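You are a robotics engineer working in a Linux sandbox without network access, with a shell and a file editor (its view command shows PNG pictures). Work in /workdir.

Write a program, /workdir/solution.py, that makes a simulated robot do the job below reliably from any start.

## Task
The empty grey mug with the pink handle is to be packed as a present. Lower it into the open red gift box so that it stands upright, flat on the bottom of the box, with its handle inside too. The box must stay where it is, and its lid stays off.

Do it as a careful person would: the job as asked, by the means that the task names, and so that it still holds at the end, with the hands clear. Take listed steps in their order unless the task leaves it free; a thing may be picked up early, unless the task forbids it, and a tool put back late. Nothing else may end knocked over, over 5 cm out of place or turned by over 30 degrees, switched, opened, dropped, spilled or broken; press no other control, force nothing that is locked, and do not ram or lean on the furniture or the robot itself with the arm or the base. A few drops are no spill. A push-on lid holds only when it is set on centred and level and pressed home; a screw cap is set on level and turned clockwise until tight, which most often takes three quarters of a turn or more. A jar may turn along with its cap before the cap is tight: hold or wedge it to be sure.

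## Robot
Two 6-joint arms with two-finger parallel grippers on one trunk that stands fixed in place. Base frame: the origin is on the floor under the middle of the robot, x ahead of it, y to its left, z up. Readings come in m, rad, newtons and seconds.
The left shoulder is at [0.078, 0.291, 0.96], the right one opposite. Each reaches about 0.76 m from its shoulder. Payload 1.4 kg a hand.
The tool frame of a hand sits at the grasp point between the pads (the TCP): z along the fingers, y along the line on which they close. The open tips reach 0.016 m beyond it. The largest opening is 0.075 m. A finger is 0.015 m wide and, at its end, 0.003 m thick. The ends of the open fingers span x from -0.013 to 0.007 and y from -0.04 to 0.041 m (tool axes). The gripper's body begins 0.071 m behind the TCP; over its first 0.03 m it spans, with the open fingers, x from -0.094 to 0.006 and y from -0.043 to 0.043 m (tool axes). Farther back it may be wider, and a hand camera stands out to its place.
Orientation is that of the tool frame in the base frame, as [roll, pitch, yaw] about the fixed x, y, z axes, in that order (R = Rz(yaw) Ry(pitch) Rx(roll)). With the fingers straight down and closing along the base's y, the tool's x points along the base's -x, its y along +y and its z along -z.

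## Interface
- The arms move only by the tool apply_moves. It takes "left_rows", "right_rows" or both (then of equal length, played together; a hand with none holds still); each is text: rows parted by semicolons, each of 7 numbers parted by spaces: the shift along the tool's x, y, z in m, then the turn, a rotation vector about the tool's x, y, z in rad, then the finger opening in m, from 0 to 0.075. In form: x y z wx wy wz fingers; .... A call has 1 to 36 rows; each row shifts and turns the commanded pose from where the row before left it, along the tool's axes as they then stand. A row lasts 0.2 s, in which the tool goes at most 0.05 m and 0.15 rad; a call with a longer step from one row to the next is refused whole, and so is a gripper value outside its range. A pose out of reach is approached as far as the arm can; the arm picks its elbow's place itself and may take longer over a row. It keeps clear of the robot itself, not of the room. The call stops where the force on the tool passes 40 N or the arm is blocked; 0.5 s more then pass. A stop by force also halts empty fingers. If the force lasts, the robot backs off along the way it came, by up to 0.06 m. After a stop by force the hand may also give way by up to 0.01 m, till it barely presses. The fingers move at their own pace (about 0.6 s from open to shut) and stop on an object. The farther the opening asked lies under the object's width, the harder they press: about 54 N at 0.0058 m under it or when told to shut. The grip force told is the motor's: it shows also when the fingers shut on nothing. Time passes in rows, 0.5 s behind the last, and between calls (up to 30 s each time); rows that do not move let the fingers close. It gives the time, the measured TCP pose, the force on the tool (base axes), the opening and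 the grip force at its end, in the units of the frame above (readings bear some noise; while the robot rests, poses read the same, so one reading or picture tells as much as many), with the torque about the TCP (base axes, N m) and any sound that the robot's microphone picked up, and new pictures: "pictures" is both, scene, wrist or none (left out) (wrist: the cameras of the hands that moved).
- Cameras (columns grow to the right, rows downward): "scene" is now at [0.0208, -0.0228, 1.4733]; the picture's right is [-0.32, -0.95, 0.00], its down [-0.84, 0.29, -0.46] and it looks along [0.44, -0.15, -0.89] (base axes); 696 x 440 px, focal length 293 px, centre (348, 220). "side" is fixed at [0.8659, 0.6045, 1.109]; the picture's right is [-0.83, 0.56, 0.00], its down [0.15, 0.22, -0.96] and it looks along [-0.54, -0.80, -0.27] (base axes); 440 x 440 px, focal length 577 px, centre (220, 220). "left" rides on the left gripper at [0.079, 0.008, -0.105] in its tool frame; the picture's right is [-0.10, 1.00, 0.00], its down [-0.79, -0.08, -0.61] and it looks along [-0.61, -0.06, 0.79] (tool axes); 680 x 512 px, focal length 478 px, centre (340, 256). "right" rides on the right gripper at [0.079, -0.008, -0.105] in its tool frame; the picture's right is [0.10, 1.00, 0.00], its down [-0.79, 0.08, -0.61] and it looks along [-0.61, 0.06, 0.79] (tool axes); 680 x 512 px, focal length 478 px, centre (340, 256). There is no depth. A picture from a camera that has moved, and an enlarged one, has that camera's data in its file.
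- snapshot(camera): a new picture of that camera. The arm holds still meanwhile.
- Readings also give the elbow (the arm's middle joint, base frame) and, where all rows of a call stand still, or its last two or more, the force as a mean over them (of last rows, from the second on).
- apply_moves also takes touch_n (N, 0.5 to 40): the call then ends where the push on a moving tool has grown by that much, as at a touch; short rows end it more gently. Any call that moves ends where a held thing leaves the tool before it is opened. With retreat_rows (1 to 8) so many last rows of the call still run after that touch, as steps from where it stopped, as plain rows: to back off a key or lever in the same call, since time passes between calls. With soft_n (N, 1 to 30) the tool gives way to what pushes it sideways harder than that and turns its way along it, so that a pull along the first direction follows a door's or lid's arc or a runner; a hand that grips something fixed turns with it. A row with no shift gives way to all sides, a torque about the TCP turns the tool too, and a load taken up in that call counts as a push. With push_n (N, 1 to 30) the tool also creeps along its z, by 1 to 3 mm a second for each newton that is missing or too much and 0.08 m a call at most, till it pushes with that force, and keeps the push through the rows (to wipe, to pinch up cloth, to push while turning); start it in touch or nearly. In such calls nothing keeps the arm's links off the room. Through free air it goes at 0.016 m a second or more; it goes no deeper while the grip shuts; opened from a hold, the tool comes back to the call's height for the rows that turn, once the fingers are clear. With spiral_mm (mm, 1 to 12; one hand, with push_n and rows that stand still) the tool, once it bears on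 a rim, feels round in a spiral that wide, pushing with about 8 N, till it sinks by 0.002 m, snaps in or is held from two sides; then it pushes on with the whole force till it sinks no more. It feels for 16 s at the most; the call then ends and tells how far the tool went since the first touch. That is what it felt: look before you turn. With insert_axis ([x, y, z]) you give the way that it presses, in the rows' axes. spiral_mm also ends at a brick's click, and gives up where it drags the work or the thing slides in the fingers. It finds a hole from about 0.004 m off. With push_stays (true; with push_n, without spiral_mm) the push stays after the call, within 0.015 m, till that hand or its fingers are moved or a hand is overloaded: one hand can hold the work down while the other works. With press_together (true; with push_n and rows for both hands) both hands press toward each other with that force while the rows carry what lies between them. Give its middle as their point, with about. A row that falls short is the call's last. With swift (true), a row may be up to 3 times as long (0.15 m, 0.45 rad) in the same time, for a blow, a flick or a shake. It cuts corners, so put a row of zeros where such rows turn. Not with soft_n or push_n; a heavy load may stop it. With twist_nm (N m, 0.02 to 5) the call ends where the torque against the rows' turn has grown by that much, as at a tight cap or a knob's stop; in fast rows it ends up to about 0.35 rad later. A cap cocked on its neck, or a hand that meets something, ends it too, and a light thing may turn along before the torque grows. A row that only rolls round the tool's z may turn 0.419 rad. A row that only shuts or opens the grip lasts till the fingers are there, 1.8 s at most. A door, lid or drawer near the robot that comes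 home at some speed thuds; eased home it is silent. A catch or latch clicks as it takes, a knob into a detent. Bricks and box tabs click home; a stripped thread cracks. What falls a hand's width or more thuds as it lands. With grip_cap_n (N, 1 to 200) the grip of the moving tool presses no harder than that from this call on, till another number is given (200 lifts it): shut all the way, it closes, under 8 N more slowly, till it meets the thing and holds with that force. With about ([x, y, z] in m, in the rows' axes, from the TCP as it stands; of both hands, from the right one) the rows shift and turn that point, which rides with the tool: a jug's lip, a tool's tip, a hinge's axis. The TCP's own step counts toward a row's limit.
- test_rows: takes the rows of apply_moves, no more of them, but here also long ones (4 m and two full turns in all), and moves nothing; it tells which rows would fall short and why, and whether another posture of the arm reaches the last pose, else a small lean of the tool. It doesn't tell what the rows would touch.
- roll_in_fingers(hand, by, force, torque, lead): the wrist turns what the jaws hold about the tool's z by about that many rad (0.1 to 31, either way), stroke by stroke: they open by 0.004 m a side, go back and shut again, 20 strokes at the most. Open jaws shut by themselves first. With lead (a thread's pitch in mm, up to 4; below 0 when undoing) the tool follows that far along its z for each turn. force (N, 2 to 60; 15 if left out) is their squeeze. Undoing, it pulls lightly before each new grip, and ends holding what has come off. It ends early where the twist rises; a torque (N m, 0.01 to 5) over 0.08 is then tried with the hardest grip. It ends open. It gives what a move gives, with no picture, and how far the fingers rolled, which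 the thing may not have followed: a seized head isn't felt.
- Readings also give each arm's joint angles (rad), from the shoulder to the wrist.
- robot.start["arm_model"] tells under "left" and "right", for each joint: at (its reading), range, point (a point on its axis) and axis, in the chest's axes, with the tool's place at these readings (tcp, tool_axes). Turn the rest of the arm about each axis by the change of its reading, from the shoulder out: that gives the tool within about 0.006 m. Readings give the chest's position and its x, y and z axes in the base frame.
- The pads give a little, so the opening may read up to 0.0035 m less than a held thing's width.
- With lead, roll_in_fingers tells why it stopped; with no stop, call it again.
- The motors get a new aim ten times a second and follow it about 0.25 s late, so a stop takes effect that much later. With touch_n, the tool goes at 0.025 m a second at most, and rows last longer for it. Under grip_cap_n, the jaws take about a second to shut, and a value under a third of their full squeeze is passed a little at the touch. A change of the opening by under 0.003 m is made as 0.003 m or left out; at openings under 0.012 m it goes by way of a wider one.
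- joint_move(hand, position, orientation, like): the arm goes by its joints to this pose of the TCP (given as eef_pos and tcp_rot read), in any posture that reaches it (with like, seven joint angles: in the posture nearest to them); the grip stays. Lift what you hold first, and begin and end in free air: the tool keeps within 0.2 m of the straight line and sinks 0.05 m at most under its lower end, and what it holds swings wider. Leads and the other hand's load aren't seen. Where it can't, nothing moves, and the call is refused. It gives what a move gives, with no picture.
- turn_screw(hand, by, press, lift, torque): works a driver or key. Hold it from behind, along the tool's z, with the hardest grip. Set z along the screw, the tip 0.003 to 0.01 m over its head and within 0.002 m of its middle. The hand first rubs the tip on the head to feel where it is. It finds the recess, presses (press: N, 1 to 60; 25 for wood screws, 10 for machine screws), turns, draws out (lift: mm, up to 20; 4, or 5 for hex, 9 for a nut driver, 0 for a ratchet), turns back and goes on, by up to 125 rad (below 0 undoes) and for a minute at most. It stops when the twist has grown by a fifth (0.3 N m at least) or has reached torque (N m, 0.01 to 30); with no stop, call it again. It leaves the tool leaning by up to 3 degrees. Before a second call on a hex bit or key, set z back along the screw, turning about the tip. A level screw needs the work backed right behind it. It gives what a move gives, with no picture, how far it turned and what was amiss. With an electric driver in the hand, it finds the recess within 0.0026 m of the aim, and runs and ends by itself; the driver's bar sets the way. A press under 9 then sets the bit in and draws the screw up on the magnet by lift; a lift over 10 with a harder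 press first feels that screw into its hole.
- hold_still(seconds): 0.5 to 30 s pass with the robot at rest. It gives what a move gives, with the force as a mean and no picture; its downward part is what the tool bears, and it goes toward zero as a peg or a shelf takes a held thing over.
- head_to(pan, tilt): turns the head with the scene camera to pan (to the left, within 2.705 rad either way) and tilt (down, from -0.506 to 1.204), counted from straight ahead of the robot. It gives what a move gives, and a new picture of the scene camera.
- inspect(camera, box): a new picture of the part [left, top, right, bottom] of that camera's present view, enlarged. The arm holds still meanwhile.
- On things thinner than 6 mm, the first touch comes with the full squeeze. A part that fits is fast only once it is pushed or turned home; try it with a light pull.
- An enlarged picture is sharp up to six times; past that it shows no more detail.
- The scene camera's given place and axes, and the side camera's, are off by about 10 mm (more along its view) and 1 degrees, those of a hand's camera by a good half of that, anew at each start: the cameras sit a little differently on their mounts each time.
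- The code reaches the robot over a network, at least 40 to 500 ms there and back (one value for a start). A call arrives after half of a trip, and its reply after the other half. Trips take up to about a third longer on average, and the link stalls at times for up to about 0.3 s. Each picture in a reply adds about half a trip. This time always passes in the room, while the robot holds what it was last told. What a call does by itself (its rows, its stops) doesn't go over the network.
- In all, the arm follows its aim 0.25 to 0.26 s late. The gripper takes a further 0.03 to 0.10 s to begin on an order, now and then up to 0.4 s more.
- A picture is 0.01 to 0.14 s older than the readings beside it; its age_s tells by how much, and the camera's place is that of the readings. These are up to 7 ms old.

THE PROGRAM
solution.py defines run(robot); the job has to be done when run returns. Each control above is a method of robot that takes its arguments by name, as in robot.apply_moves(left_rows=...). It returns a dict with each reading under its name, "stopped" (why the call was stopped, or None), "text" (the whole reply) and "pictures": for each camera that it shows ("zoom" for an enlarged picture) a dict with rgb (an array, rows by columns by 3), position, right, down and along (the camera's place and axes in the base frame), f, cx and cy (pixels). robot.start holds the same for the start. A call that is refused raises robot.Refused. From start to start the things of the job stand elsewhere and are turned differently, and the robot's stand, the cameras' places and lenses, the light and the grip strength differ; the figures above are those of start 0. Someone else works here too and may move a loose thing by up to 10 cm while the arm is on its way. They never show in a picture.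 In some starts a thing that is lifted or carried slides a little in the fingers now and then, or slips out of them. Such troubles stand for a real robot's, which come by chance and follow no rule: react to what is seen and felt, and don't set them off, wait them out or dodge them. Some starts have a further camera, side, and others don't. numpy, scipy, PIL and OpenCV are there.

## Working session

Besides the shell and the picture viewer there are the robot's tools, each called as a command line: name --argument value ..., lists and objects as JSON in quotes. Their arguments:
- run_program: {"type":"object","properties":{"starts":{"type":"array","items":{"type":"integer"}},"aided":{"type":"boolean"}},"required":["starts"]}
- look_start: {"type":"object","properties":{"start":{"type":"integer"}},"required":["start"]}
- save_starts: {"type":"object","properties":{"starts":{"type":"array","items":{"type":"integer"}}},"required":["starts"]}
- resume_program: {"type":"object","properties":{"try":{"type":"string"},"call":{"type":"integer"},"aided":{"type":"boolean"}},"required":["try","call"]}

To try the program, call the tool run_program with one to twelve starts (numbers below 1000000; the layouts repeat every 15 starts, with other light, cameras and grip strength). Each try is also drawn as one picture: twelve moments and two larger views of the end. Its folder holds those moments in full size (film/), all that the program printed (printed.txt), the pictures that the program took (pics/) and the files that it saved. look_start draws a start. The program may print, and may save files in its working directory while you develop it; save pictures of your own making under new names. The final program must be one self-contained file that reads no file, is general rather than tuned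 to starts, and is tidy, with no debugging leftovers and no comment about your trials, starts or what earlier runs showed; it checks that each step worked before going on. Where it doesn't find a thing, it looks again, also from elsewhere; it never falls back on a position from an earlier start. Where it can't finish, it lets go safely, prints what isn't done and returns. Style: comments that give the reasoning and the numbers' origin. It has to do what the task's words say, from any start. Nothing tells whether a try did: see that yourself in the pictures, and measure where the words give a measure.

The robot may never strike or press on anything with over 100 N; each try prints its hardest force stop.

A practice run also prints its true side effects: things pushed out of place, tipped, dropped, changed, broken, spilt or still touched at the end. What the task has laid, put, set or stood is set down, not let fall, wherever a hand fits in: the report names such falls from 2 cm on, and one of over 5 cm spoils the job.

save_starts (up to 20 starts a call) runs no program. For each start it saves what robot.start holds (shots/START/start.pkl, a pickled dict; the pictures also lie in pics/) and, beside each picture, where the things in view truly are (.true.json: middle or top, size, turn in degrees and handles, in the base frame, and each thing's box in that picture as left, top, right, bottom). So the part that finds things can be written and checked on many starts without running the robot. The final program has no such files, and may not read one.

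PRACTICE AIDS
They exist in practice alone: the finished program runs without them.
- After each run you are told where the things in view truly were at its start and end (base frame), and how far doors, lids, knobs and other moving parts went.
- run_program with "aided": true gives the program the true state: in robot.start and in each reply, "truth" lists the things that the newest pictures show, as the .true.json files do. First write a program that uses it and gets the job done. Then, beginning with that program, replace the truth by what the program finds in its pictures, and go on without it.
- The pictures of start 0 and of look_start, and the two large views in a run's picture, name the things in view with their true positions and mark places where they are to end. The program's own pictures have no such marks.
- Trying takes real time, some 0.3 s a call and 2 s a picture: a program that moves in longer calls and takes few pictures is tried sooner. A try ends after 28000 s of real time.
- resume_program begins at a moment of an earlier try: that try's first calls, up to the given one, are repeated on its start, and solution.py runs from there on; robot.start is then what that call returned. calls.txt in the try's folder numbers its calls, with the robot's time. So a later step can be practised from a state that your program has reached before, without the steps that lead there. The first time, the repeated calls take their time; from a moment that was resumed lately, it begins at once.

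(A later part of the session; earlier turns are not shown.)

```bash
cd /workdir && cat build.sh && wc -l src/*.py && cat src/10_head.py src/20_vision.py
```

```text
#!/bin/sh
cd /workdir; cat src/*.py > solution.py; [ "$1" = final ] || cat dev/hook.py >> solution.py; python3 -c "import ast;ast.parse(open('solution.py').read())"
  118 src/10_head.py
  588 src/20_vision.py
  194 src/30_arm.py
  325 src/40_plan.py
  492 src/50_job.py
 1717 total
"""Pack the grey mug into the open red gift box."""
import itertools

import cv2
import numpy as np
from scipy.interpolate import CubicSpline
from scipy.linalg import block_diag
from scipy.spatial import ConvexHull
from scipy.spatial.transform import Rotation

# ---------------------------------------------------------------------------
# Shapes, in m, measured on the things themselves.  The origin of mug and box is
# the middle of the foot, z is up, and the mug's handle points along its x.
# ---------------------------------------------------------------------------
TABLE_Z = 0.75                      # the table's top; the head camera's height is fitted to it
MUG_H, MUG_R, MUG_BORE = 0.100, 0.0403, 0.0363
MUG_RIM = [(MUG_R, 0.0987), (0.0383, MUG_H), (MUG_BORE, 0.0987)]     # its section (radius, z)
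MUG_FOOT = [(0.0393, 0.0056), (0.0355, 0.0)]                        # that of the foot's bevel
HANDLE_PATH = [(0.042, 0.0855), (0.055, 0.0878), (0.0665, 0.0775), (0.0725, 0.056),
               (0.068, 0.0335), (0.056, 0.023), (0.042, 0.018)]  # the tube's middle (x, z)
HANDLE_TUBE = 0.0056                # the tube's radius
BOX_H, BOX_OUT = 0.0962, 0.0645     # height and half width of the red outside
BOX_LINING = 0.0639                 # half width of the white lining at the rim
BOX_ROOM, BOX_FLOOR = 0.062, 0.004  # half width of the free room, height of its floor

UP = np.array([0.0, 0.0, 1.0])
DEG = np.pi / 180
FIXED = 1e-6                        # the doubt of what a fit must leave alone


def turn(vector):
    return Rotation.from_rotvec(vector).as_matrix()


def turn_vector(R):
    return Rotation.from_matrix(R).as_rotvec()


def unit(v):
    return v / np.maximum(np.linalg.norm(v, axis=-1, keepdims=True), 1e-12)


def level(v):
    return unit(v * (1, 1, 0))


def heading(angle):
    """The level unit vector(s) at this angle from x."""
    return np.stack([np.cos(angle), np.sin(angle), np.zeros_like(angle, float)], -1)


def wrap(angle):
    return (angle + np.pi) % (2 * np.pi) - np.pi


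class Pose:
    """A place p and axes R (as columns)."""

    def __init__(self, p, R):
        self.p, self.R = np.array(p, float), np.array(R, float)

    def __matmul__(self, other):
        return Pose(self.p + self.R @ other.p, self.R @ other.R)

    def inv(self):
        return Pose(-self.p @ self.R, self.R.T)

    def outward(self, points):
        return self.p + np.asarray(points) @ self.R.T

    def inward(self, points):
        return (np.asarray(points) - self.p) @ self.R

    def shifted(self, by):
        return Pose(self.p + by, self.R)

    def turned(self, vector, about):
        R = turn(vector)
        return Pose(about + R @ (self.p - about), R @ self.R)

    @property
    def yaw(self):
        return np.arctan2(self.R[1, 0], self.R[0, 0])

    @property
    def lean(self):
        return np.arccos(np.clip(self.R[2, 2], -1, 1))


def upright(p, yaw):
    return Pose(p, turn(yaw * UP))


MUG_MIDDLE = upright(MUG_H / 2 * UP, 0)


def lying(place, direction, side=1):
    """A mug on its side, with its middle over this place and its opening in this direction.
    It has rolled until the handle, on the given side, meets the table."""
    roll = np.arccos((MUG_R - HANDLE_TUBE) / max(HANDLE_PATH)[0])
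    R = turn(direction * UP) @ turn((0, 90 * DEG, 0)) @ turn(side * roll * UP)
    return Pose(place + MUG_R * UP, R) @ MUG_MIDDLE.inv()


def fallen(mug):
    return mug.lean > 60 * DEG


def opening_of(mug):
    """The direction in which a fallen mug's opening points."""
    return np.arctan2(mug.R[1, 2], mug.R[0, 2])


def place_of(mug):
    """The spot on the table under the mug's middle."""
    return np.r_[(mug @ MUG_MIDDLE).p[:2], TABLE_Z]


# ---------------------------------------------------------------------------
# Seeing.  There is no depth and no camera is quite where it is said to be, so
# edge models of known size are fitted to the pictures, together with the
# cameras' own poses.  A model is a set of marks: a point on an edge, the edge's
# direction, the side on which a colour channel is higher, and that channel.
# ---------------------------------------------------------------------------
LIGHT, WHITE, RED, PINK, EITHER, SHEEN = range(6)   # EITHER: of unknown sign; SHEEN: light, if it shows


def join(parts):
    return [np.concatenate(column) for column in zip(*parts)]


def line_marks(a, b, side, channel, count):
    a, b = np.array(a, float), np.array(b, float)
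    share = (np.arange(count)[:, None] + 0.5) / count
    return (a + share * (b - a), np.tile(unit(b - a), (count, 1)),
            np.tile(np.array(side, float), (count, 1)), np.full(count, channel))


def solid(points):
    """The planes of the convex solid round these points."""
    return np.unique(ConvexHull(points).equations.round(9), axis=0)


def block(xs, ys, zs):
    return np.array(list(itertools.product(xs, ys, zs)), float)


def blocked(planes, points, eye):
    """Which of the points does the solid hide from the eye?"""
    start = points @ planes[:, :3].T + planes[:, 3]
    rate = (eye - points) @ planes[:, :3].T
    share = -start / np.where(abs(rate) < 1e-12, 1e-12, rate)
    enters = np.where(rate <= -1e-12, share, 0).max(1)
    leaves = np.where(rate > -1e-12, share, 1).min(1)
    return np.maximum(enters, 0) < np.minimum(leaves, 1)


def handle_line(steps):
    spline = CubicSpline(np.arange(len(HANDLE_PATH)), [(x, 0, z) for x, z in HANDLE_PATH])
    return spline(steps), unit(spline(steps, 1))


MUG_SOLID = solid([MUG_R * 1.03 * heading(a) + z * UP
                   for a in np.arange(0, 360, 15) * DEG for z in (0, MUG_H + 0.001)])
HANDLE_SOLID = solid((handle_line(np.arange(7))[0][:, None] + block((0, 0.008), (-0.011, 0.011), (-0.007, 0.007)))
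                     .reshape(-1, 3))
BOX_SOLIDS = [solid(block((BOX_ROOM, BOX_OUT + 0.001), (-BOX_OUT, BOX_OUT), (0, BOX_H + 0.001))
                    @ turn(k * 90 * DEG * UP)) for k in range(4)]


def ring_marks(section, out, eye, side, channel):
    """A ring with this section, in the directions `out`: its inner (`side` 1) or outer outline
    if the eye is above it, else the other way round."""
    along = np.cross(UP, out)
    corners = np.array([radius * out + z * UP for radius, z in section])
    across = side * unit(np.cross(eye - corners[0], along))
    outermost = corners[(corners * across).sum(2).argmax(0), np.arange(len(out))]
    return outermost, along, -across, np.full(len(out), channel)


def wall_from(eye, count):
    """Directions from the mug's axis to the near and the far part of its wall, and to its two flanks."""
    facing, half = np.arctan2(eye[1], eye[0]), np.arccos(min(MUG_R / np.hypot(eye[0], eye[1]), 1))
    shares = np.linspace(-0.95, 0.95, count)
    return (heading(facing + shares * half), heading(facing + np.pi + shares * (np.pi - half)),
            heading(facing + np.array([-half, half])))


def body_marks(eye):
    """The mug without its handle: the rim (a ridge, brighter than the walls), foot and flanks."""
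    near, far, flanks = wall_from(eye, 24)
    slope = (eye[2] - MUG_H) / np.hypot(eye[0], eye[1])
    if slope > 0.12:
        parts = [ring_marks(MUG_RIM, heading(np.arange(48) * np.pi / 24), eye, side, LIGHT) for side in (-1, 1)]
    else:                       # edge-on, only its crest against the room is sure to show
        parts = [ring_marks(MUG_RIM, far if slope > 0 else near, eye, -1 if slope > 0 else 1, EITHER),
                 ring_marks(MUG_RIM, near, eye, -1, SHEEN)]
        if slope > 0.03:
            parts.append(ring_marks(MUG_RIM, near, eye, 1, SHEEN))
    parts.append(ring_marks(MUG_FOOT, (near if eye[2] > 0 else far)[1::2], eye, -1 if eye[2] > 0 else 1, EITHER))
    parts += [line_marks(MUG_FOOT[0][0] * out + 0.008 * UP, MUG_R * out + (MUG_H - 0.004) * UP, -out, EITHER, 20)
              for out in flanks]
    return join(parts)


def lying_marks(eye):
    """A mug on its side is lit on its wall: it shows its outline, and where the wall gives way to
    the bore or the foot's flat.  Seen side-on, only the foot's bevel tells the two ends apart."""
    near, far, flanks = wall_from(eye, 32)
    slope = (eye[2] - np.clip(eye[2], 0, MUG_H)) / np.hypot(eye[0], eye[1])
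    parts = [ring_marks(MUG_RIM, far if slope > 0 else near, eye, -1 if slope > 0 else 1, EITHER),
             ring_marks(MUG_FOOT, far if slope < 0 else near, eye, 1 if slope < 0 else -1, EITHER)]
    if abs(slope) > 0.12:
        parts.append(ring_marks(MUG_RIM if slope > 0 else MUG_FOOT[1:], near, eye, 1, EITHER))
    for out in flanks:
        corners = [radius * out + z * UP for radius, z in (MUG_RIM[0], *MUG_FOOT)]
        parts.append(line_marks(*corners[:2], -out, EITHER, 20))
        if slope < 0.4:         # from farther round, the wall hides the bevel
            parts.append(line_marks(*corners[1:], -out, EITHER, 4))
    return join(parts)


def handle_marks(eye):
    middle, along = handle_line(np.linspace(0.4, 5.6, 18))
    across = unit(np.cross(along, eye - middle))
    marks = join([(middle + side * HANDLE_TUBE * across, along, -side * across, np.full(len(middle), PINK))
                  for side in (-1, 1)])
    free = ~blocked(MUG_SOLID, marks[0], eye)
    return [column[free] for column in marks]


def mug_marks(eye):
    return join([body_marks(eye), handle_marks(eye)])


def box_marks(eye):
    """The white lining's rim, and the outline of the red walls that face the eye."""
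    parts = []
    for k in range(4):
        out, along = heading(k * 90 * DEG), heading((k + 1) * 90 * DEG)
        faces = eye @ out > BOX_OUT
        parts.append(line_marks(BOX_LINING * (out - 0.94 * along) + BOX_H * UP,
                                BOX_LINING * (out + 0.94 * along) + BOX_H * UP, -out, WHITE, 20))
        if faces:
            parts.append(line_marks(BOX_OUT * (out - 0.9 * along), BOX_OUT * (out + 0.9 * along), UP, RED, 10))
        if faces != (eye @ along > BOX_OUT):
            corner = BOX_OUT * (out + along)
            parts.append(line_marks(corner + 0.006 * UP, corner + (BOX_H - 0.006) * UP,
                                    -along if faces else -out, RED, 12))
    return join(parts)


# A finger's outline in the tool frame as (x, thickness beyond its pad, z): the
# back of the edge that faces the hand's camera, and the far edge of the pad.
FINGER_BACK = [(0.0075, 0.0016, 0.0163), (0.0075, 0.0067, -0.0097), (0.0075, 0.012, -0.0217)]
FINGER_EDGE = [(0.0065, 0, 0.0171), (-0.004, 0, 0.0167), (-0.0131, 0, 0.0078), (-0.0245, 0, -0.0097)]


def finger_marks(opening):
    parts = []
    for side, path in itertools.product((-1, 1), (FINGER_BACK, FINGER_EDGE)):
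        path = (np.array(path) + (0, opening / 2, 0)) * (1, side, 1)
        parts += [line_marks(a, b, (0, 1, 0), EITHER, 10) for a, b in zip(path, path[1:])]
    return join(parts)


# The rest of the hand in the tool frame, a few mm oversize.
PALM = block((-0.097, 0.012), (-0.052, 0.052), (-0.097, -0.052))
WRIST = block((-0.076, -0.01), (-0.033, 0.033), (-0.26, -0.097))
STALK = block((-0.02, 0.08), (-0.009, 0.009), (-0.130, -0.118))
HOUSING = block((0.074, 0.104), (-0.016, 0.016), (-0.137, -0.107))      # of the hand's camera


def hand_solids(opening):
    """Fingers, palm and wrist: what they hide is ignored."""
    finger = np.vstack([block((-0.01, 0.009), (-0.002, 0.005), (0.019,)),
                        block((-0.09, 0.012), (-0.002, 0.027), (-0.06,))]) + (0, opening / 2, 0)
    return [solid(part) for part in (finger, finger * (1, -1, 1), PALM, WRIST)]


class Body(Pose):
    """A pose for the fit to find.  It is expected where it is first put, give or take
    `doubt`: three shifts (m) and three turns (rad), in the base axes or about those of `pivot`."""

    def __init__(self, pose, doubt, marks=None, solids=(), middle=0.07 * UP):
        super().__init__(pose.p, pose.R)
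        self.expected = Pose(pose.p, pose.R)
        self.doubt, self.pivot = np.array(doubt, float), None
        self.marks, self.solids, self.middle = marks, solids, middle

    def put(self, pose):
        self.p, self.R = pose.p.copy(), pose.R.copy()

    def pose(self):
        return Pose(self.p, self.R)

    def stiffness(self):
        """How firmly the expectation holds against shifts of the origin and turns about it."""
        lever = np.eye(6)
        if self.pivot is not None:
            lever[:3, 3:] = np.cross(np.eye(3), self.pivot.p - self.expected.p).T
            lever[3:, 3:] = self.pivot.R.T
        return lever.T @ np.diag(np.array(self.doubt) ** -2.0) @ lever


def doubt(metres, radians):
    return [metres] * 3 + [radians] * 3


def standing(across, height, yaw):
    """The doubt of a thing that stands on the table."""
    return [across, across, height, FIXED, FIXED, yaw]


def mug_body(pose, doubts):
    return Body(pose, doubts, mug_marks, [MUG_SOLID])


def box_body(pose, doubts):
    return Body(pose, doubts, box_marks, BOX_SOLIDS)


class Picture:
    def __init__(self, data):
        self.rgb, self.f = data["rgb"], data["f"]
        self.centre = np.array([data["cx"], data["cy"]]) - 0.5      # as array indices
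        self.size = np.array(self.rgb.shape[1::-1])
        axes = np.array([data["right"], data["down"], data["along"]]).T
        self.told = Pose(data["position"], Rotation.from_matrix(axes).as_matrix())
        r, g, b = cv2.split(cv2.GaussianBlur(self.rgb.astype(np.float32), (0, 0), 0.8))
        # Red card, yellow ribbon and black table all lack blue, so blue marks the white lining.
        light = (r + g + b) / 3
        self.channels = [light, b, r - b, r - g, b, light]

    def project(self, eye, points):
        local = eye.inward(points)
        return self.f * local[..., :2] / np.maximum(local[..., 2:], 1e-3) + self.centre

    def holds(self, pixels, margin=3):
        return ((pixels > margin) & (pixels < self.size - 1 - margin)).all(-1)


def look_up(image, pixels):
    flat = np.round(pixels).astype(int)
    return image[np.clip(flat[..., 1], 0, image.shape[0] - 1), np.clip(flat[..., 0], 0, image.shape[1] - 1)]


class Camera(Body):
    """One viewpoint with its pictures.  `screens` are (pose, solids) that stand in its view;
    `own` are solids in the camera's frame that ride with it."""

    def __init__(self, pose, doubts, pictures, screens=(), own=()):
        super().__init__(pose, doubts)
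        self.pictures, self.screens = list(pictures), list(screens)
        self.own = own


def in_sight(camera, points, others):
    """Which of the points are hidden neither by the robot nor by these other things?"""
    screens = camera.screens + [(other, other.solids) for other in others]
    if camera.own:
        screens.append((camera @ camera.own[0], camera.own[1]))
< truncated lines 372-446 >
                J[:, slots[i]] = np.c_[pull, np.cross(points - thing.p, pull)]
                J[:, slots[k]] = -np.c_[pull, np.cross(points - camera.p, pull)]
                A += J.T @ (J * weight[:, None])
                b += J.T @ (weight * offset)
        step = np.linalg.solve(A, b)
        for body, slot in zip(bodies, slots):
            body.put(Pose(body.p + step[slot][:3], turn(step[slot][3:]) @ body.R))


def agreement(camera, thing, others=()):
    """The share of the thing's visible marks that lie on an edge, and how many are visible."""
    hits = []
    for picture in camera.pictures:
        _, pixels, normal, channel = visible_marks(camera, picture, thing, others)
        if len(pixels):
            window = max(0.0009 * pixels_per_metre(camera, picture, thing), 1.5)
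            offset, slope = find_edges(picture, pixels, normal, channel, window)
            hits += list(((slope > 3) & (abs(offset) <= window))[channel != SHEEN])
    return (np.mean(hits) if hits else 0.0), len(hits)


def best_fit(cameras, things, seeds, reaches, fewest):
    """A fit stays in the nearest hollow: fit the last thing after each step of `seeds`, which
    puts the bodies, and keep the best that shows more than the `fewest` marks.  Returns the
    share of its marks that lie on edges."""
    bodies, best = [*things, *cameras], (-1, None)
    for _ in seeds:
        fit(cameras, things, reaches)
        shares, counts = np.array([agreement(camera, things[-1], things) for camera in cameras]).T
        share = shares @ counts / counts.sum() if counts.sum() > fewest else 0.0
        if share > best[0]:
            best = (share, [body.pose() for body in bodies])
        if share > 0.85:
            break
    for body, pose in zip(bodies, best[1]):
        body.put(pose)
    return best[0]


class Votes:
    """Slides outlines over a camera's first picture, by up to `reach` m at the thing's
    distance, and tells how well they lie on edges."""

    def __init__(self, camera, thing, reach):
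        self.camera, self.picture = camera, camera.pictures[0]
        scale = pixels_per_metre(camera, self.picture, thing)
        self.cell = max(1.0, 0.001 * scale)         # a millimetre or a pixel
        self.span = int(reach * scale / self.cell) + 1
        self.slopes = []
        for channel in self.picture.channels:
            small = cv2.resize(channel, None, fx=1 / self.cell, fy=1 / self.cell, interpolation=cv2.INTER_AREA)
            self.slopes.append([np.pad(part, self.span + 1)
                                for part in np.gradient(cv2.GaussianBlur(small, (0, 0), 1.2))])

    def cast(self, thing, others):
        """The votes for each slide (no slide is in the middle) and the number of voters."""
        _, pixels, normal, channel = visible_marks(self.camera, self.picture, thing, others)
        side = 2 * self.span + 1
        votes = np.zeros((side, side), np.float32)
        for (x, y), (nx, ny), c in zip(np.round((pixels + 0.5) / self.cell + 0.5).astype(int), normal, channel):
            part = np.s_[y:y + side, x:x + side]
            slope = self.slopes[c][1][part] * np.float32(nx) + self.slopes[c][0][part] * np.float32(ny)
            votes += np.clip(0.5 * abs(slope) if c == EITHER else slope, 0, 5)
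        return votes, len(pixels)


def along_sight(camera, thing, depths, rolls=(0,)):
    """The thing's poses at these changes of its distance and rolls about the line of sight."""
    middle = thing.outward(thing.middle)
    sight = unit(middle - camera.p)
    return [thing.turned(roll * sight, middle).shifted(depth * sight) for depth in depths for roll in rolls]


def lock_on(camera, thing, mover, reach, poses=None, others=()):
    """Slide the outlines that the thing has in these poses over one picture, and put `mover`
    (the camera or the thing) where they lie best on edges."""
    ballot, picture = Votes(camera, thing, reach), camera.pictures[0]
    start = thing.pose()
    best, best_pose = -1, start
    for pose in poses or [start]:
        thing.put(pose)
        votes, voters = ballot.cast(thing, others)
        merit = votes.max() / (voters + 20)         # 20: a handful of marks proves little
        if merit > best:
            middle = thing.outward(thing.middle)
            slide = (np.array(np.unravel_index(votes.argmax(), votes.shape))[::-1] - ballot.span) * ballot.cell
            seen = unit(camera.R @ np.r_[(picture.project(camera, middle) + slide - picture.centre) / picture.f, 1])
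            swing = turn(np.cross(unit(middle - camera.p), seen))
            best, best_pose = merit, Pose(camera.p + swing @ (thing.p - camera.p), swing @ thing.R)
    if mover is thing:
        thing.put(best_pose)
    else:
        thing.put(start)
        camera.put(start @ best_pose.inv() @ camera)


def likely_poses(cameras, thing, reach, turns, others):
    """For each of these turns about its middle, the thing's pose within `reach` at which its
    outline lies best on edges in all the cameras at once; the best first."""
    shifts = block(*[np.arange(-(reach // 0.0015), reach // 0.0015 + 1) * 0.0015] * 3)
    start, middle = thing.pose(), thing.outward(thing.middle)
    ballots = [Votes(camera, thing, 1.5 * reach) for camera in cameras]
    slides = [(b.picture.project(b.camera, middle + shifts) - b.picture.project(b.camera, middle)) / b.cell + b.span
              for b in ballots]
    nearness = 1 - 0.1 * (shifts ** 2).sum(1) / reach ** 2          # of equals, the least shift wins
    found = []
    for vector in turns:
        thing.put(start.turned(vector, middle))
        casts = [ballot.cast(thing, others) for ballot in ballots]
        merit = (nearness * sum(look_up(votes, slide) for (votes, _), slide in zip(casts, slides))
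                 / (sum(voters for _, voters in casts) + 20))
        found.append((-merit.max(), thing.shifted(shifts[merit.argmax()])))
    return [pose for _, pose in sorted(found, key=lambda option: option[0])]


def find_mount(picture, told, opening):
    """The camera's pose on the hand, from the open fingers in its picture, and how well they fit."""
    fits = []
    for depth in np.arange(-0.015, 0.016, 0.005):
        camera = Camera(told, doubt(0.006, 0.6 * DEG), [picture])
        fingers = Body(upright(np.zeros(3), 0), doubt(FIXED, FIXED),
                       lambda eye: finger_marks(opening), middle=np.zeros(3))
        lock_on(camera, fingers, camera, 0.018, along_sight(camera, fingers, [depth]))
        fit([camera], [fingers], (0.003, 0.002, 0.002, 0.001, 0.001, 0.0006, 0.0006))
        fits.append((agreement(camera, fingers)[0], camera.pose()))
    return max(fits, key=lambda found: found[0])


def sweep_table(camera, picture, height, step, score_of, count, apart):
    """The best few places on the table ahead (x, y, angle) for a score of many places."""
    xs, ys = np.meshgrid(np.arange(0.3, 0.9, step), np.arange(-0.8, 0.8, step))
    places = np.stack([xs.ravel(), ys.ravel(), np.full(xs.size, height)], 1)
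    places = places[picture.holds(picture.project(camera, places + 0.05 * UP), 8)]
    if not len(places):
        return []
    score, angle = score_of(places)
    found = []
    while len(found) < count and score.max() > 0:
        i = score.argmax()
        found.append((upright(places[i], angle[i]), score[i]))
        score[np.linalg.norm(places - places[i], axis=1) < apart] = 0
    return found


def box_guesses(camera, picture, height):
    """Places where red walls stand round a pale opening."""
    r, g, b = cv2.split(picture.rgb.astype(np.float32) + 4)
    red = ((r > 1.7 * b) & (r > 1.5 * g) & (r > 45)).astype(np.float32)
    pale = ((np.minimum(g, b) > 0.55 * r) & (b > 60)).astype(np.float32)

    def score_of(places):
        scores = []
        yaws = np.arange(0, 90, 10) * DEG
        for yaw in yaws:
            R = turn(yaw * UP)
            opening = block((-0.052, 0, 0.052), (-0.052, 0, 0.052), (BOX_H,)) @ R.T
            inside = look_up(pale, picture.project(camera, places[:, None] + opening)).mean(1)
            walls, weights = 0, 1e-9
            for k in range(4):
                face = block((BOX_OUT,), (-0.052, -0.025, 0.025, 0.052), (0.02, 0.05, 0.085))
                face = face @ turn((yaw + k * 90 * DEG) * UP).T
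                weight = np.maximum(unit(camera.p - places) @ heading(yaw + k * 90 * DEG) - 0.1, 0)
                walls = walls + weight * look_up(red, picture.project(camera, places[:, None] + face)).mean(1)
                weights = weights + weight
            scores.append(inside * walls / weights)
        return np.max(scores, 0) - 0.3, yaws[np.argmax(scores, 0)]

    return [pose for pose, _ in sweep_table(camera, picture, height, 0.008, score_of, 3, 0.06)]


def standing_outline(places, eye):
    """Points well inside, just inside and outside the outline of a mug that stands at each place."""
    facing = np.arctan2(eye[1] - places[:, 1], eye[0] - places[:, 0])
    # The outline as (angle from the eye's side, height): far rim, foot, flanks.
    angles, heights = np.array([(a, MUG_H) for a in range(90, 271, 20)] + [(a, 0.012) for a in range(-60, 61, 30)]
                               + [(a, z) for a in (-90, 90) for z in (0.02, 0.04, 0.06, 0.08)]).T
    out, base = heading(facing[:, None] + angles * DEG), places[:, None] + heights[:, None] * UP
    return [base + radius * out for radius in (0.5 * MUG_R, MUG_R - 0.005, MUG_R + 0.012)]


def lying_outline(places, eye):
    """The same for a mug that lies any way round: it fills one ball and stays within another."""
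    middles = places[:, None] + MUG_R * UP
    across = unit(np.cross(middles - eye, UP))
    angles = np.arange(0, 360, 15)[:, None] * DEG
    out = np.cos(angles) * across + np.sin(angles) * unit(np.cross(middles - eye, across))
    return [middles + radius * out for radius in (0.4 * MUG_R, MUG_R - 0.007, np.hypot(MUG_R, MUG_H / 2) + 0.008)]


def mug_guesses(camera, picture, height, outline):
    """Places where a grey shape with this outline is lighter than the table all round."""
    r, g, b = cv2.split(cv2.GaussianBlur(picture.rgb.astype(np.float32), (0, 0), 0.7) + 8)
    grey = (np.maximum(np.maximum(r, g), b) < 1.45 * np.minimum(np.minimum(r, g), b)).astype(np.float32)
    shade = np.log(b)

    def score_of(places):
        filled, inner, outer = (picture.project(camera, points) for points in outline(places, camera.p))
        contrast = np.clip((look_up(shade, inner) - look_up(shade, outer)) / 0.4, -0.5, 1)
        score = (contrast * look_up(grey, inner)).mean(1) * look_up(grey, filled).mean(1)
        return score - 0.2, np.zeros(len(places))

    return [pose for pose, _ in sweep_table(camera, picture, height, 0.005, score_of, 7, 0.04)]


def handle_yaw(cameras, mug, others=(), span=180 * DEG):
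    """The turn of the mug about its axis, up to `span` either way, that puts the handle on a
    pink band of its width, and how many points of the handle then lie on such a band."""
    turns = np.arange(-span, span, 3 * DEG)
    middle, along = (np.vstack([line @ (mug.R @ turn(a * UP)).T for a in turns])
                     for line in handle_line(np.linspace(0.5, 5.5, 24)))
    middle = middle + mug.p
    merit, hits = np.zeros(len(turns)), np.zeros(len(turns))
    for camera in cameras:
        picture = camera.pictures[0]
        r, g, b = cv2.split(cv2.GaussianBlur(picture.rgb.astype(np.float32), (0, 0), 1.0) + 12)
        # The handle has 1.3 to 2.2 times as much red as green, the red card more, grey less.
        pink = np.clip((r / g - 1.15) / 0.25, 0, 1) * np.clip((2.8 - r / g) / 0.5, 0, 1) * (b > 0.7 * g)
        across = unit(np.cross(along, camera.p - middle))
        band = look_up(pink, picture.project(camera, middle + np.multiply.outer(
            (-0.003, 0, 0.003, -0.01, 0.01), across)))
        # The box's reflections are pink too, but broad; its edges are, but thin.
        value = band[:3].min(0) - 0.7 * band[3:].min(0) - 0.3 * band[3:].mean(0)
        shown = (picture.holds(picture.project(camera, middle)) & in_sight(camera, middle, others)
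                 & ~blocked(MUG_SOLID, mug.inward(middle), mug.inward(camera.p)))
        merit += (shown * (value - 0.25)).reshape(len(turns), -1).sum(1)
        hits += (shown * value.clip(0)).reshape(len(turns), -1).sum(1)
    best = np.convolve(np.r_[merit[-1], merit, merit[0]], np.ones(3), "valid").argmax()
    return turns[best], hits[best]


class TableMap:
    """How far each place on the table round the mug is from the table's edge and from all
    things but mug and box, judged by the edges in a picture."""
    CELL, SPAN = 0.003, 0.27

    def __init__(self, camera, mug, box):
        picture, steps = camera.pictures[0], np.arange(-self.SPAN, self.SPAN, self.CELL)
        self.corner = place_of(mug)[:2] - self.SPAN
        shade = np.log(cv2.GaussianBlur(picture.rgb.astype(np.float32), (0, 0), 1.5) + 12)
        slope = np.hypot(*np.gradient(shade, axis=(0, 1))).max(2)
        for thing, plan in ((mug, MUG_POINTS * (1.25, 1.25, 0)), (box, block(*[(-0.075, 0.075)] * 2, (0,)))):
            halo = picture.project(camera, thing.outward(np.vstack([plan - 0.01 * UP, plan + 0.11 * UP])))
            cv2.fillConvexPoly(slope, cv2.convexHull(halo.astype(np.int32)), 0)
        # The top's cloudy pattern and soft shadows change by under 7 % a pixel, outlines by over 11 %.
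        _, lines = cv2.connectedComponents((slope > 0.06).astype(np.uint8))
        outlines = cv2.dilate(np.isin(lines, lines[slope > 0.1]).astype(np.uint8), np.ones((3, 3)))
        xs, ys = np.meshgrid(steps, steps)
        pixels = picture.project(camera, place_of(mug) + np.stack([xs, ys, np.zeros_like(xs)], -1))
        free = ((look_up(outlines, pixels) == 0) & picture.holds(pixels)).astype(np.uint8)
        self.room = cv2.distanceTransform(np.pad(free, 1), cv2.DIST_L2, 5)[1:-1, 1:-1] * self.CELL
        # A hand may reach over the table's front edge, where the bare top round the mug mostly begins.
        _, patches = cv2.connectedComponents((self.room > 0.012).astype(np.uint8))
        top = patches == patches[len(steps) // 2, len(steps) // 2]
        free[:, :int(np.median(top.argmax(1))) + 4] = 1
        self.hand_room = cv2.distanceTransform(free, cv2.DIST_L2, 5) * self.CELL

    def room_at(self, places, for_hand=False):
        return look_up(self.hand_room if for_hand else self.room, (places[..., :2] - self.corner) / self.CELL)

    def free_places(self, start):
        """Places to which the mug can be carried low from `start`, in a straight line."""
        steps = np.arange(-0.18, 0.181, 0.015)
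        places = start + block(steps, steps, (0,))
        ways = start + np.linspace(0, 1, 25)[:, None, None] * (places - start)
        # The handle sweeps 78 mm round the place; on the way, the foot's 40 mm must be clear.
        return places[(self.room_at(places) > 0.075)
                      & (self.room_at(ways).min(0) > min(0.045, 0.8 * self.room_at(start)))]
```

```bash
cd /workdir && sed -n 250,332p src/20_vision.py; cat src/30_arm.py
```

```text
    return shown


def visible_marks(camera, picture, thing, others):
    """The thing's marks in this picture: points, pixels, normals (to the high side), channels."""
    points, along, side, channel = thing.marks(thing.inward(camera.p))
    points = thing.outward(points)
    pixels = picture.project(camera, points)
    keep = picture.holds(pixels) & in_sight(camera, points, [other for other in others if other is not thing])
    tangent = unit(picture.project(camera, points + 1e-4 * along @ thing.R.T) - pixels)
    normal = np.stack([-tangent[:, 1], tangent[:, 0]], 1)
    high = picture.project(camera, points + 1e-4 * side @ thing.R.T) - pixels
    normal *= np.where((high * normal).sum(1) < 0, -1, 1)[:, None]
    return points[keep], pixels[keep], normal[keep], channel[keep]


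def find_edges(picture, pixels, normal, channel, reach):
    """For each mark the offset (px) along its normal to the likeliest edge within `reach`,
    and that edge's slope in grey levels a pixel (0 where there is none)."""
    steps = np.arange(-np.ceil(reach) - 1, np.ceil(reach) + 1.01, 0.5)
    tangent = np.stack([-normal[:, 1], normal[:, 0]], 1)
    grid = (pixels[:, None, None] + steps[:, None, None] * normal[:, None, None]
            + np.array([-1.5, 0, 1.5])[:, None] * tangent[:, None, None]).astype(np.float32)
    profile = np.zeros((len(pixels), len(steps)), np.float32)
    for c in np.unique(channel):
        rows = channel == c
        read = cv2.remap(picture.channels[c], grid[rows].reshape(rows.sum(), -1, 2), None,
                         cv2.INTER_LINEAR, borderMode=cv2.BORDER_REPLICATE)
        profile[rows] = read.reshape(rows.sum(), -1, 3).mean(2)
    slope = profile[:, 2:] - profile[:, :-2]
    slope[channel == EITHER] = abs(slope[channel == EITHER])
    before, here, after, steps = slope[:, :-2], slope[:, 1:-1], slope[:, 2:], steps[2:-2]
    peak = (here >= before) & (here > after) & (here > 2.0)         # 2 levels: above the grain
    merit = np.where(peak, np.sqrt(abs(here)) * np.exp(-0.5 * (steps / reach) ** 2), 0)
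    at = np.arange(len(pixels)), merit.argmax(1)
    between = 0.25 * (before[at] - after[at]) / np.minimum(before[at] - 2 * here[at] + after[at], -1e-6)
    found = merit[at] > 0
    return np.where(found, steps[at[1]] + between, 0), np.where(found, here[at], 0)


def pixels_per_metre(camera, picture, thing):
    return picture.f / max(camera.inward(thing.outward(thing.middle))[2], 0.05)


NARROWING = (0.006, 0.005, 0.004, 0.003, 0.002, 0.0015, 0.0012, 0.0012)


def fit(cameras, things, reaches=NARROWING):
    """Gauss-Newton on all poses at once, seeking edges ever nearer (m) to the model."""
    bodies = list(things) + list(cameras)
    slots = [slice(6 * i, 6 * i + 6) for i in range(len(bodies))]
    for reach in reaches:
        A = block_diag(*[body.stiffness() for body in bodies])
        b = -A @ np.concatenate([np.r_[body.p - body.expected.p, turn_vector(body.R @ body.expected.R.T)]
                                 for body in bodies])
        for (i, thing), (k, camera) in itertools.product(enumerate(things), enumerate(cameras, len(things))):
            for picture in camera.pictures:
                points, pixels, normal, channel = visible_marks(camera, picture, thing, things)
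                if not len(points):
                    continue
                scale = pixels_per_metre(camera, picture, thing)
                window = max(reach * scale, 2.0)
                offset, slope = find_edges(picture, pixels, normal, channel, window)
                # An edge is trusted to 1 px or 0.5 mm; faint and stray ones count less.
                weight = (np.minimum(slope / 8, 1) / (1 + (offset / (0.4 * window)) ** 2) ** 2
                          / max(1.0, 0.0005 * scale) ** 2)
                local = camera.inward(points)
                pull = (np.c_[normal, -(normal * local[:, :2]).sum(1) / local[:, 2]]
                        * (picture.f / local[:, 2:])) @ camera.R.T
                J = np.zeros((len(points), len(b)))
                J[:, slots[i]] = np.c_[pull, np.cross(points - thing.p, pull)]
                J[:, slots[k]] = -np.c_[pull, np.cross(points - camera.p, pull)]
                A += J.T @ (J * weight[:, None])
                b += J.T @ (weight * offset)
        step = np.linalg.solve(A, b)
        for body, slot in zip(bodies, slots):
            body.put(Pose(body.p + step[slot][:3], turn(step[slot][3:]) @ body.R))


def agreement(camera, thing, others=()):
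    """The share of the thing's visible marks that lie on an edge, and how many are visible."""
    hits = []
    for picture in camera.pictures:
# ---------------------------------------------------------------------------
# The arms.  All goals are true poses, in the frame that the head camera sets;
# each arm keeps how its true pose differs from its reading.
# ---------------------------------------------------------------------------
OPEN = 0.075
POINTING_DOWN = np.diag([-1.0, 1.0, -1.0])
JOINT_STIFFNESS = (80.0, 80.0, 10.0)    # N m/rad of shoulder, elbow and wrist, from their sag under a load


class Trouble(Exception):
    """A step did not work as planned."""


def tool_axes(azimuth, tilt):
    """Fingers `tilt` from straight down towards `azimuth`, closing level across that way."""
    return turn(azimuth * UP) @ turn((0, -tilt, 0)) @ POINTING_DOWN


def between(a, b, share):
    return Pose(a.p + share * (b.p - a.p), turn(share * turn_vector(b.R @ a.R.T)) @ a.R)


class Link:
    """The robot, with its newest readings."""

    def __init__(self, robot):
        self.robot, self.now = robot, dict(robot.start)

    def call(self, name, **arguments):
        try:
            reply = getattr(self.robot, name)(**arguments)
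        except self.robot.Refused as refusal:
            raise Trouble("%s was refused (%s)" % (name, refusal))
        self.now.update(reply)
        return reply

    def picture(self, camera):
        return Picture(self.call("snapshot", camera=camera)["pictures"][camera])


class Arm:
    def __init__(self, link, side):
        self.link, self.side = link, side
        self.sign = 1 if side == "left" else -1
        self.opening = OPEN
        self.mount = None               # the camera in the tool frame
        self.forget()
        start = link.robot.start
        model = start["arm_model"][side]
        base, shoulder, _, elbow, wrist, swivel, roll = np.array(model["point"]) + start["chest position"]
        tool = Pose(np.add(model["tcp"], start["chest position"]), np.array(model["tool_axes"]).T)
        self.base = np.r_[base[:2], shoulder[2]]
        self.shoulder_out = np.linalg.norm(shoulder - self.base)
        self.upper, self.fore = np.linalg.norm(elbow - shoulder), np.linalg.norm(wrist - elbow)
        # The last two axes cross in one point, which lies in the arm's upright plane.
        axes = np.array(model["axis"][5:7]).T
        cross = swivel + axes[:, 0] * np.linalg.lstsq(axes, roll - swivel, rcond=None)[0][0]
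        self.cross, self.neck = tool.inward(cross), np.linalg.norm(cross - wrist)

    def reading(self):
        now = self.link.now
        return Pose(now[self.side + "_eef_pos"],
                    Rotation.from_euler("xyz", now[self.side + "_tcp_rot"]).as_matrix())

    def pose(self):
        return (self.reading() @ self.twist).shifted(self.offset)

    def as_read(self, pose):
        return pose.shifted(-self.offset) @ self.twist.inv()

    def width(self):
        return self.link.now[self.side + "_grip_width"]

    def joints_at(self, reading):
        """Shoulder and wrist joint for this tool pose, and the unit vector along the neck."""
        cross = reading.outward(self.cross)
        out = level(cross - self.base)
        neck = unit(out * (out @ reading.R[:, 2]) + UP * reading.R[2, 2])
        return self.base + self.shoulder_out * out, cross - self.neck * neck, neck

    def spare_reach(self, pose):
        """How far (m) the arm could stretch beyond this pose; below zero if it can't get there."""
        reading = self.as_read(pose)
        shoulder, wrist, neck = self.joints_at(reading)
        span = np.linalg.norm(wrist - shoulder)
        spare = self.upper + self.fore - span
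        if spare > 0:
            fold = np.arccos(np.clip((span ** 2 + self.fore ** 2 - self.upper ** 2) / (2 * span * self.fore), -1, 1))
            forearm = np.arcsin((wrist[2] - shoulder[2]) / span) - fold
            out = level(wrist - self.base)
            bend = forearm - np.arctan2(neck[2], neck @ out)
            swivel, roll = neck @ reading.R[:, 2], np.cross(np.cross(UP, out), neck) @ reading.R[:, 0]
            # The wrist's stops are at -74 and 102 degrees of bend, 88 of swivel and 118 of roll.
            if not -60 * DEG < bend < 86 * DEG or swivel < np.cos(72 * DEG) or roll < np.cos(104 * DEG):
                return -0.01
        return spare

    def screens(self, girth=0.022):
        """What this arm hides from the other cameras, with links of this half width."""
        shoulder, wrist, _ = self.joints_at(self.reading())
        elbow, joint = np.array(self.link.now[self.side + "_elbow"]), block(*[(-girth, girth)] * 3)
        links = [solid(np.vstack([joint + end, joint + elbow])) for end in (wrist, shoulder)]
        return [(self.pose(), hand_solids(self.width()) + [solid(STALK), solid(HOUSING)]),
                (upright(np.zeros(3), 0), links)]

    def rows(self, goals, step, opening):
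        """Rows from where the tool is read to be through these goals, in straight lines."""
        rows, here = [], self.reading()
        for goal in goals:
            goal = self.as_read(goal)
            swing = turn_vector(here.R.T @ goal.R)
            count = int(max(np.linalg.norm(goal.p - here.p) / step, np.linalg.norm(swing) / (3 * step))) + 1
            for i in range(count):
                shift = (goal.p - here.p) / count @ between(here, goal, i / count).R
                rows.append(" ".join("%.5f" % v for v in (*shift, *swing / count, opening)))
            here = goal
        return rows

    def play(self, rows, feeling=False):
        for i in range(0, len(rows), 36):
            stopped = self.link.call("apply_moves", **{self.side + "_rows": "; ".join(rows[i:i + 36])})["stopped"]
            if stopped and not (feeling and "force" in stopped):
                raise Trouble("the %s arm was stopped (%s)" % (self.side, stopped))

    def move(self, *goals, step=0.035, feeling=False):
        """Go through the goals, `step` m a row.  While `feeling` for a touch, a stop by force is no trouble."""
        self.play(self.rows(goals, step, self.opening), feeling)

    def settle(self, goal, within=0.002, tries=3):
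        """The soft joints come to rest some mm off: make up for that."""
        for _ in range(tries):
            here = self.pose()
            if np.linalg.norm(goal.p - here.p) < within and np.linalg.norm(turn_vector(goal.R @ here.R.T)) < DEG:
                break
            self.move(goal, step=0.01)

    def braced(self, goal, weight, at):
        """The goal to ask for so that the arm ends at `goal` while it takes up `weight` (N,
        below zero to give it off) that hangs at the point `at`."""
        shoulder, wrist, _ = self.joints_at(self.reading())
        axis = np.cross(level(wrist - self.base), UP)
        shift, swing = np.zeros(3), np.zeros(3)
        for joint, stiffness in zip((shoulder, self.link.now[self.side + "_elbow"], wrist), JOINT_STIFFNESS):
            bend = axis * (np.cross(at - joint, weight * UP) @ axis) / stiffness
            shift, swing = shift + np.cross(bend, goal.p - joint), swing + bend
        return Pose(goal.p + shift, turn(swing) @ goal.R)

    def grip(self, opening):
        self.opening = opening
        self.play(["0 0 0 0 0 0 %.4f" % opening] * 3)

    def measure_mount(self):
        """The dark fingers vanish against anything dark: then turn to another background."""
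        parked, fits = self.pose(), []
        for swing in (0, 0.4, -0.3):
            if swing:
                self.move(parked.turned(self.sign * swing * UP, parked.p))
            picture = self.link.picture(self.side)
            fits.append(find_mount(picture, self.reading().inv() @ picture.told, self.width()))
            if fits[-1][0] > 0.85:
                break
        self.mount = max(fits, key=lambda found: found[0])[1]

    def camera(self, doubts, screens):
        """A new picture of the hand's camera, expected where the hand is believed to be."""
        picture = self.link.picture(self.side)
        return Camera(self.pose() @ self.mount, doubts, [picture], screens,
                      own=(self.mount.inv(), hand_solids(self.width())))

    def learn(self, seen, in_hand):
        """Something that rides at `in_hand` was seen at `seen`: that tells where the hand is.
        Its error is kept as a turn at the wrist, which rides along, and a shift, which doesn't."""
        reading, true = self.reading(), seen @ in_hand.inv()
        self.twist = upright(np.zeros(3), 0).turned(turn_vector(reading.R.T @ true.R), self.cross)
        self.offset = true.p - (reading @ self.twist).p

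    def forget(self):
        self.twist, self.offset = upright(np.zeros(3), 0), np.zeros(3)

    def azimuth_to(self, point):
        return np.arctan2(point[1] - self.base[1], point[0] - self.base[0])

    def poised(self, point):
        """Over this point and clear of all things, with the wrist far from its stops."""
        return Pose(np.r_[point[:2], TABLE_Z + 0.22], tool_axes(self.azimuth_to(point), 45 * DEG))

    def park(self, wider=0.0):
        """Beside the head camera's view of the table, with the light floor behind the open fingers."""
        goal = Pose((0.23 - 0.6 * wider, self.sign * (0.45 + wider), 1.0), tool_axes(self.sign * 1.45, 0))
        if np.linalg.norm(self.pose().p - goal.p) > 0.04:
            self.opening = OPEN
            self.move(goal)
```

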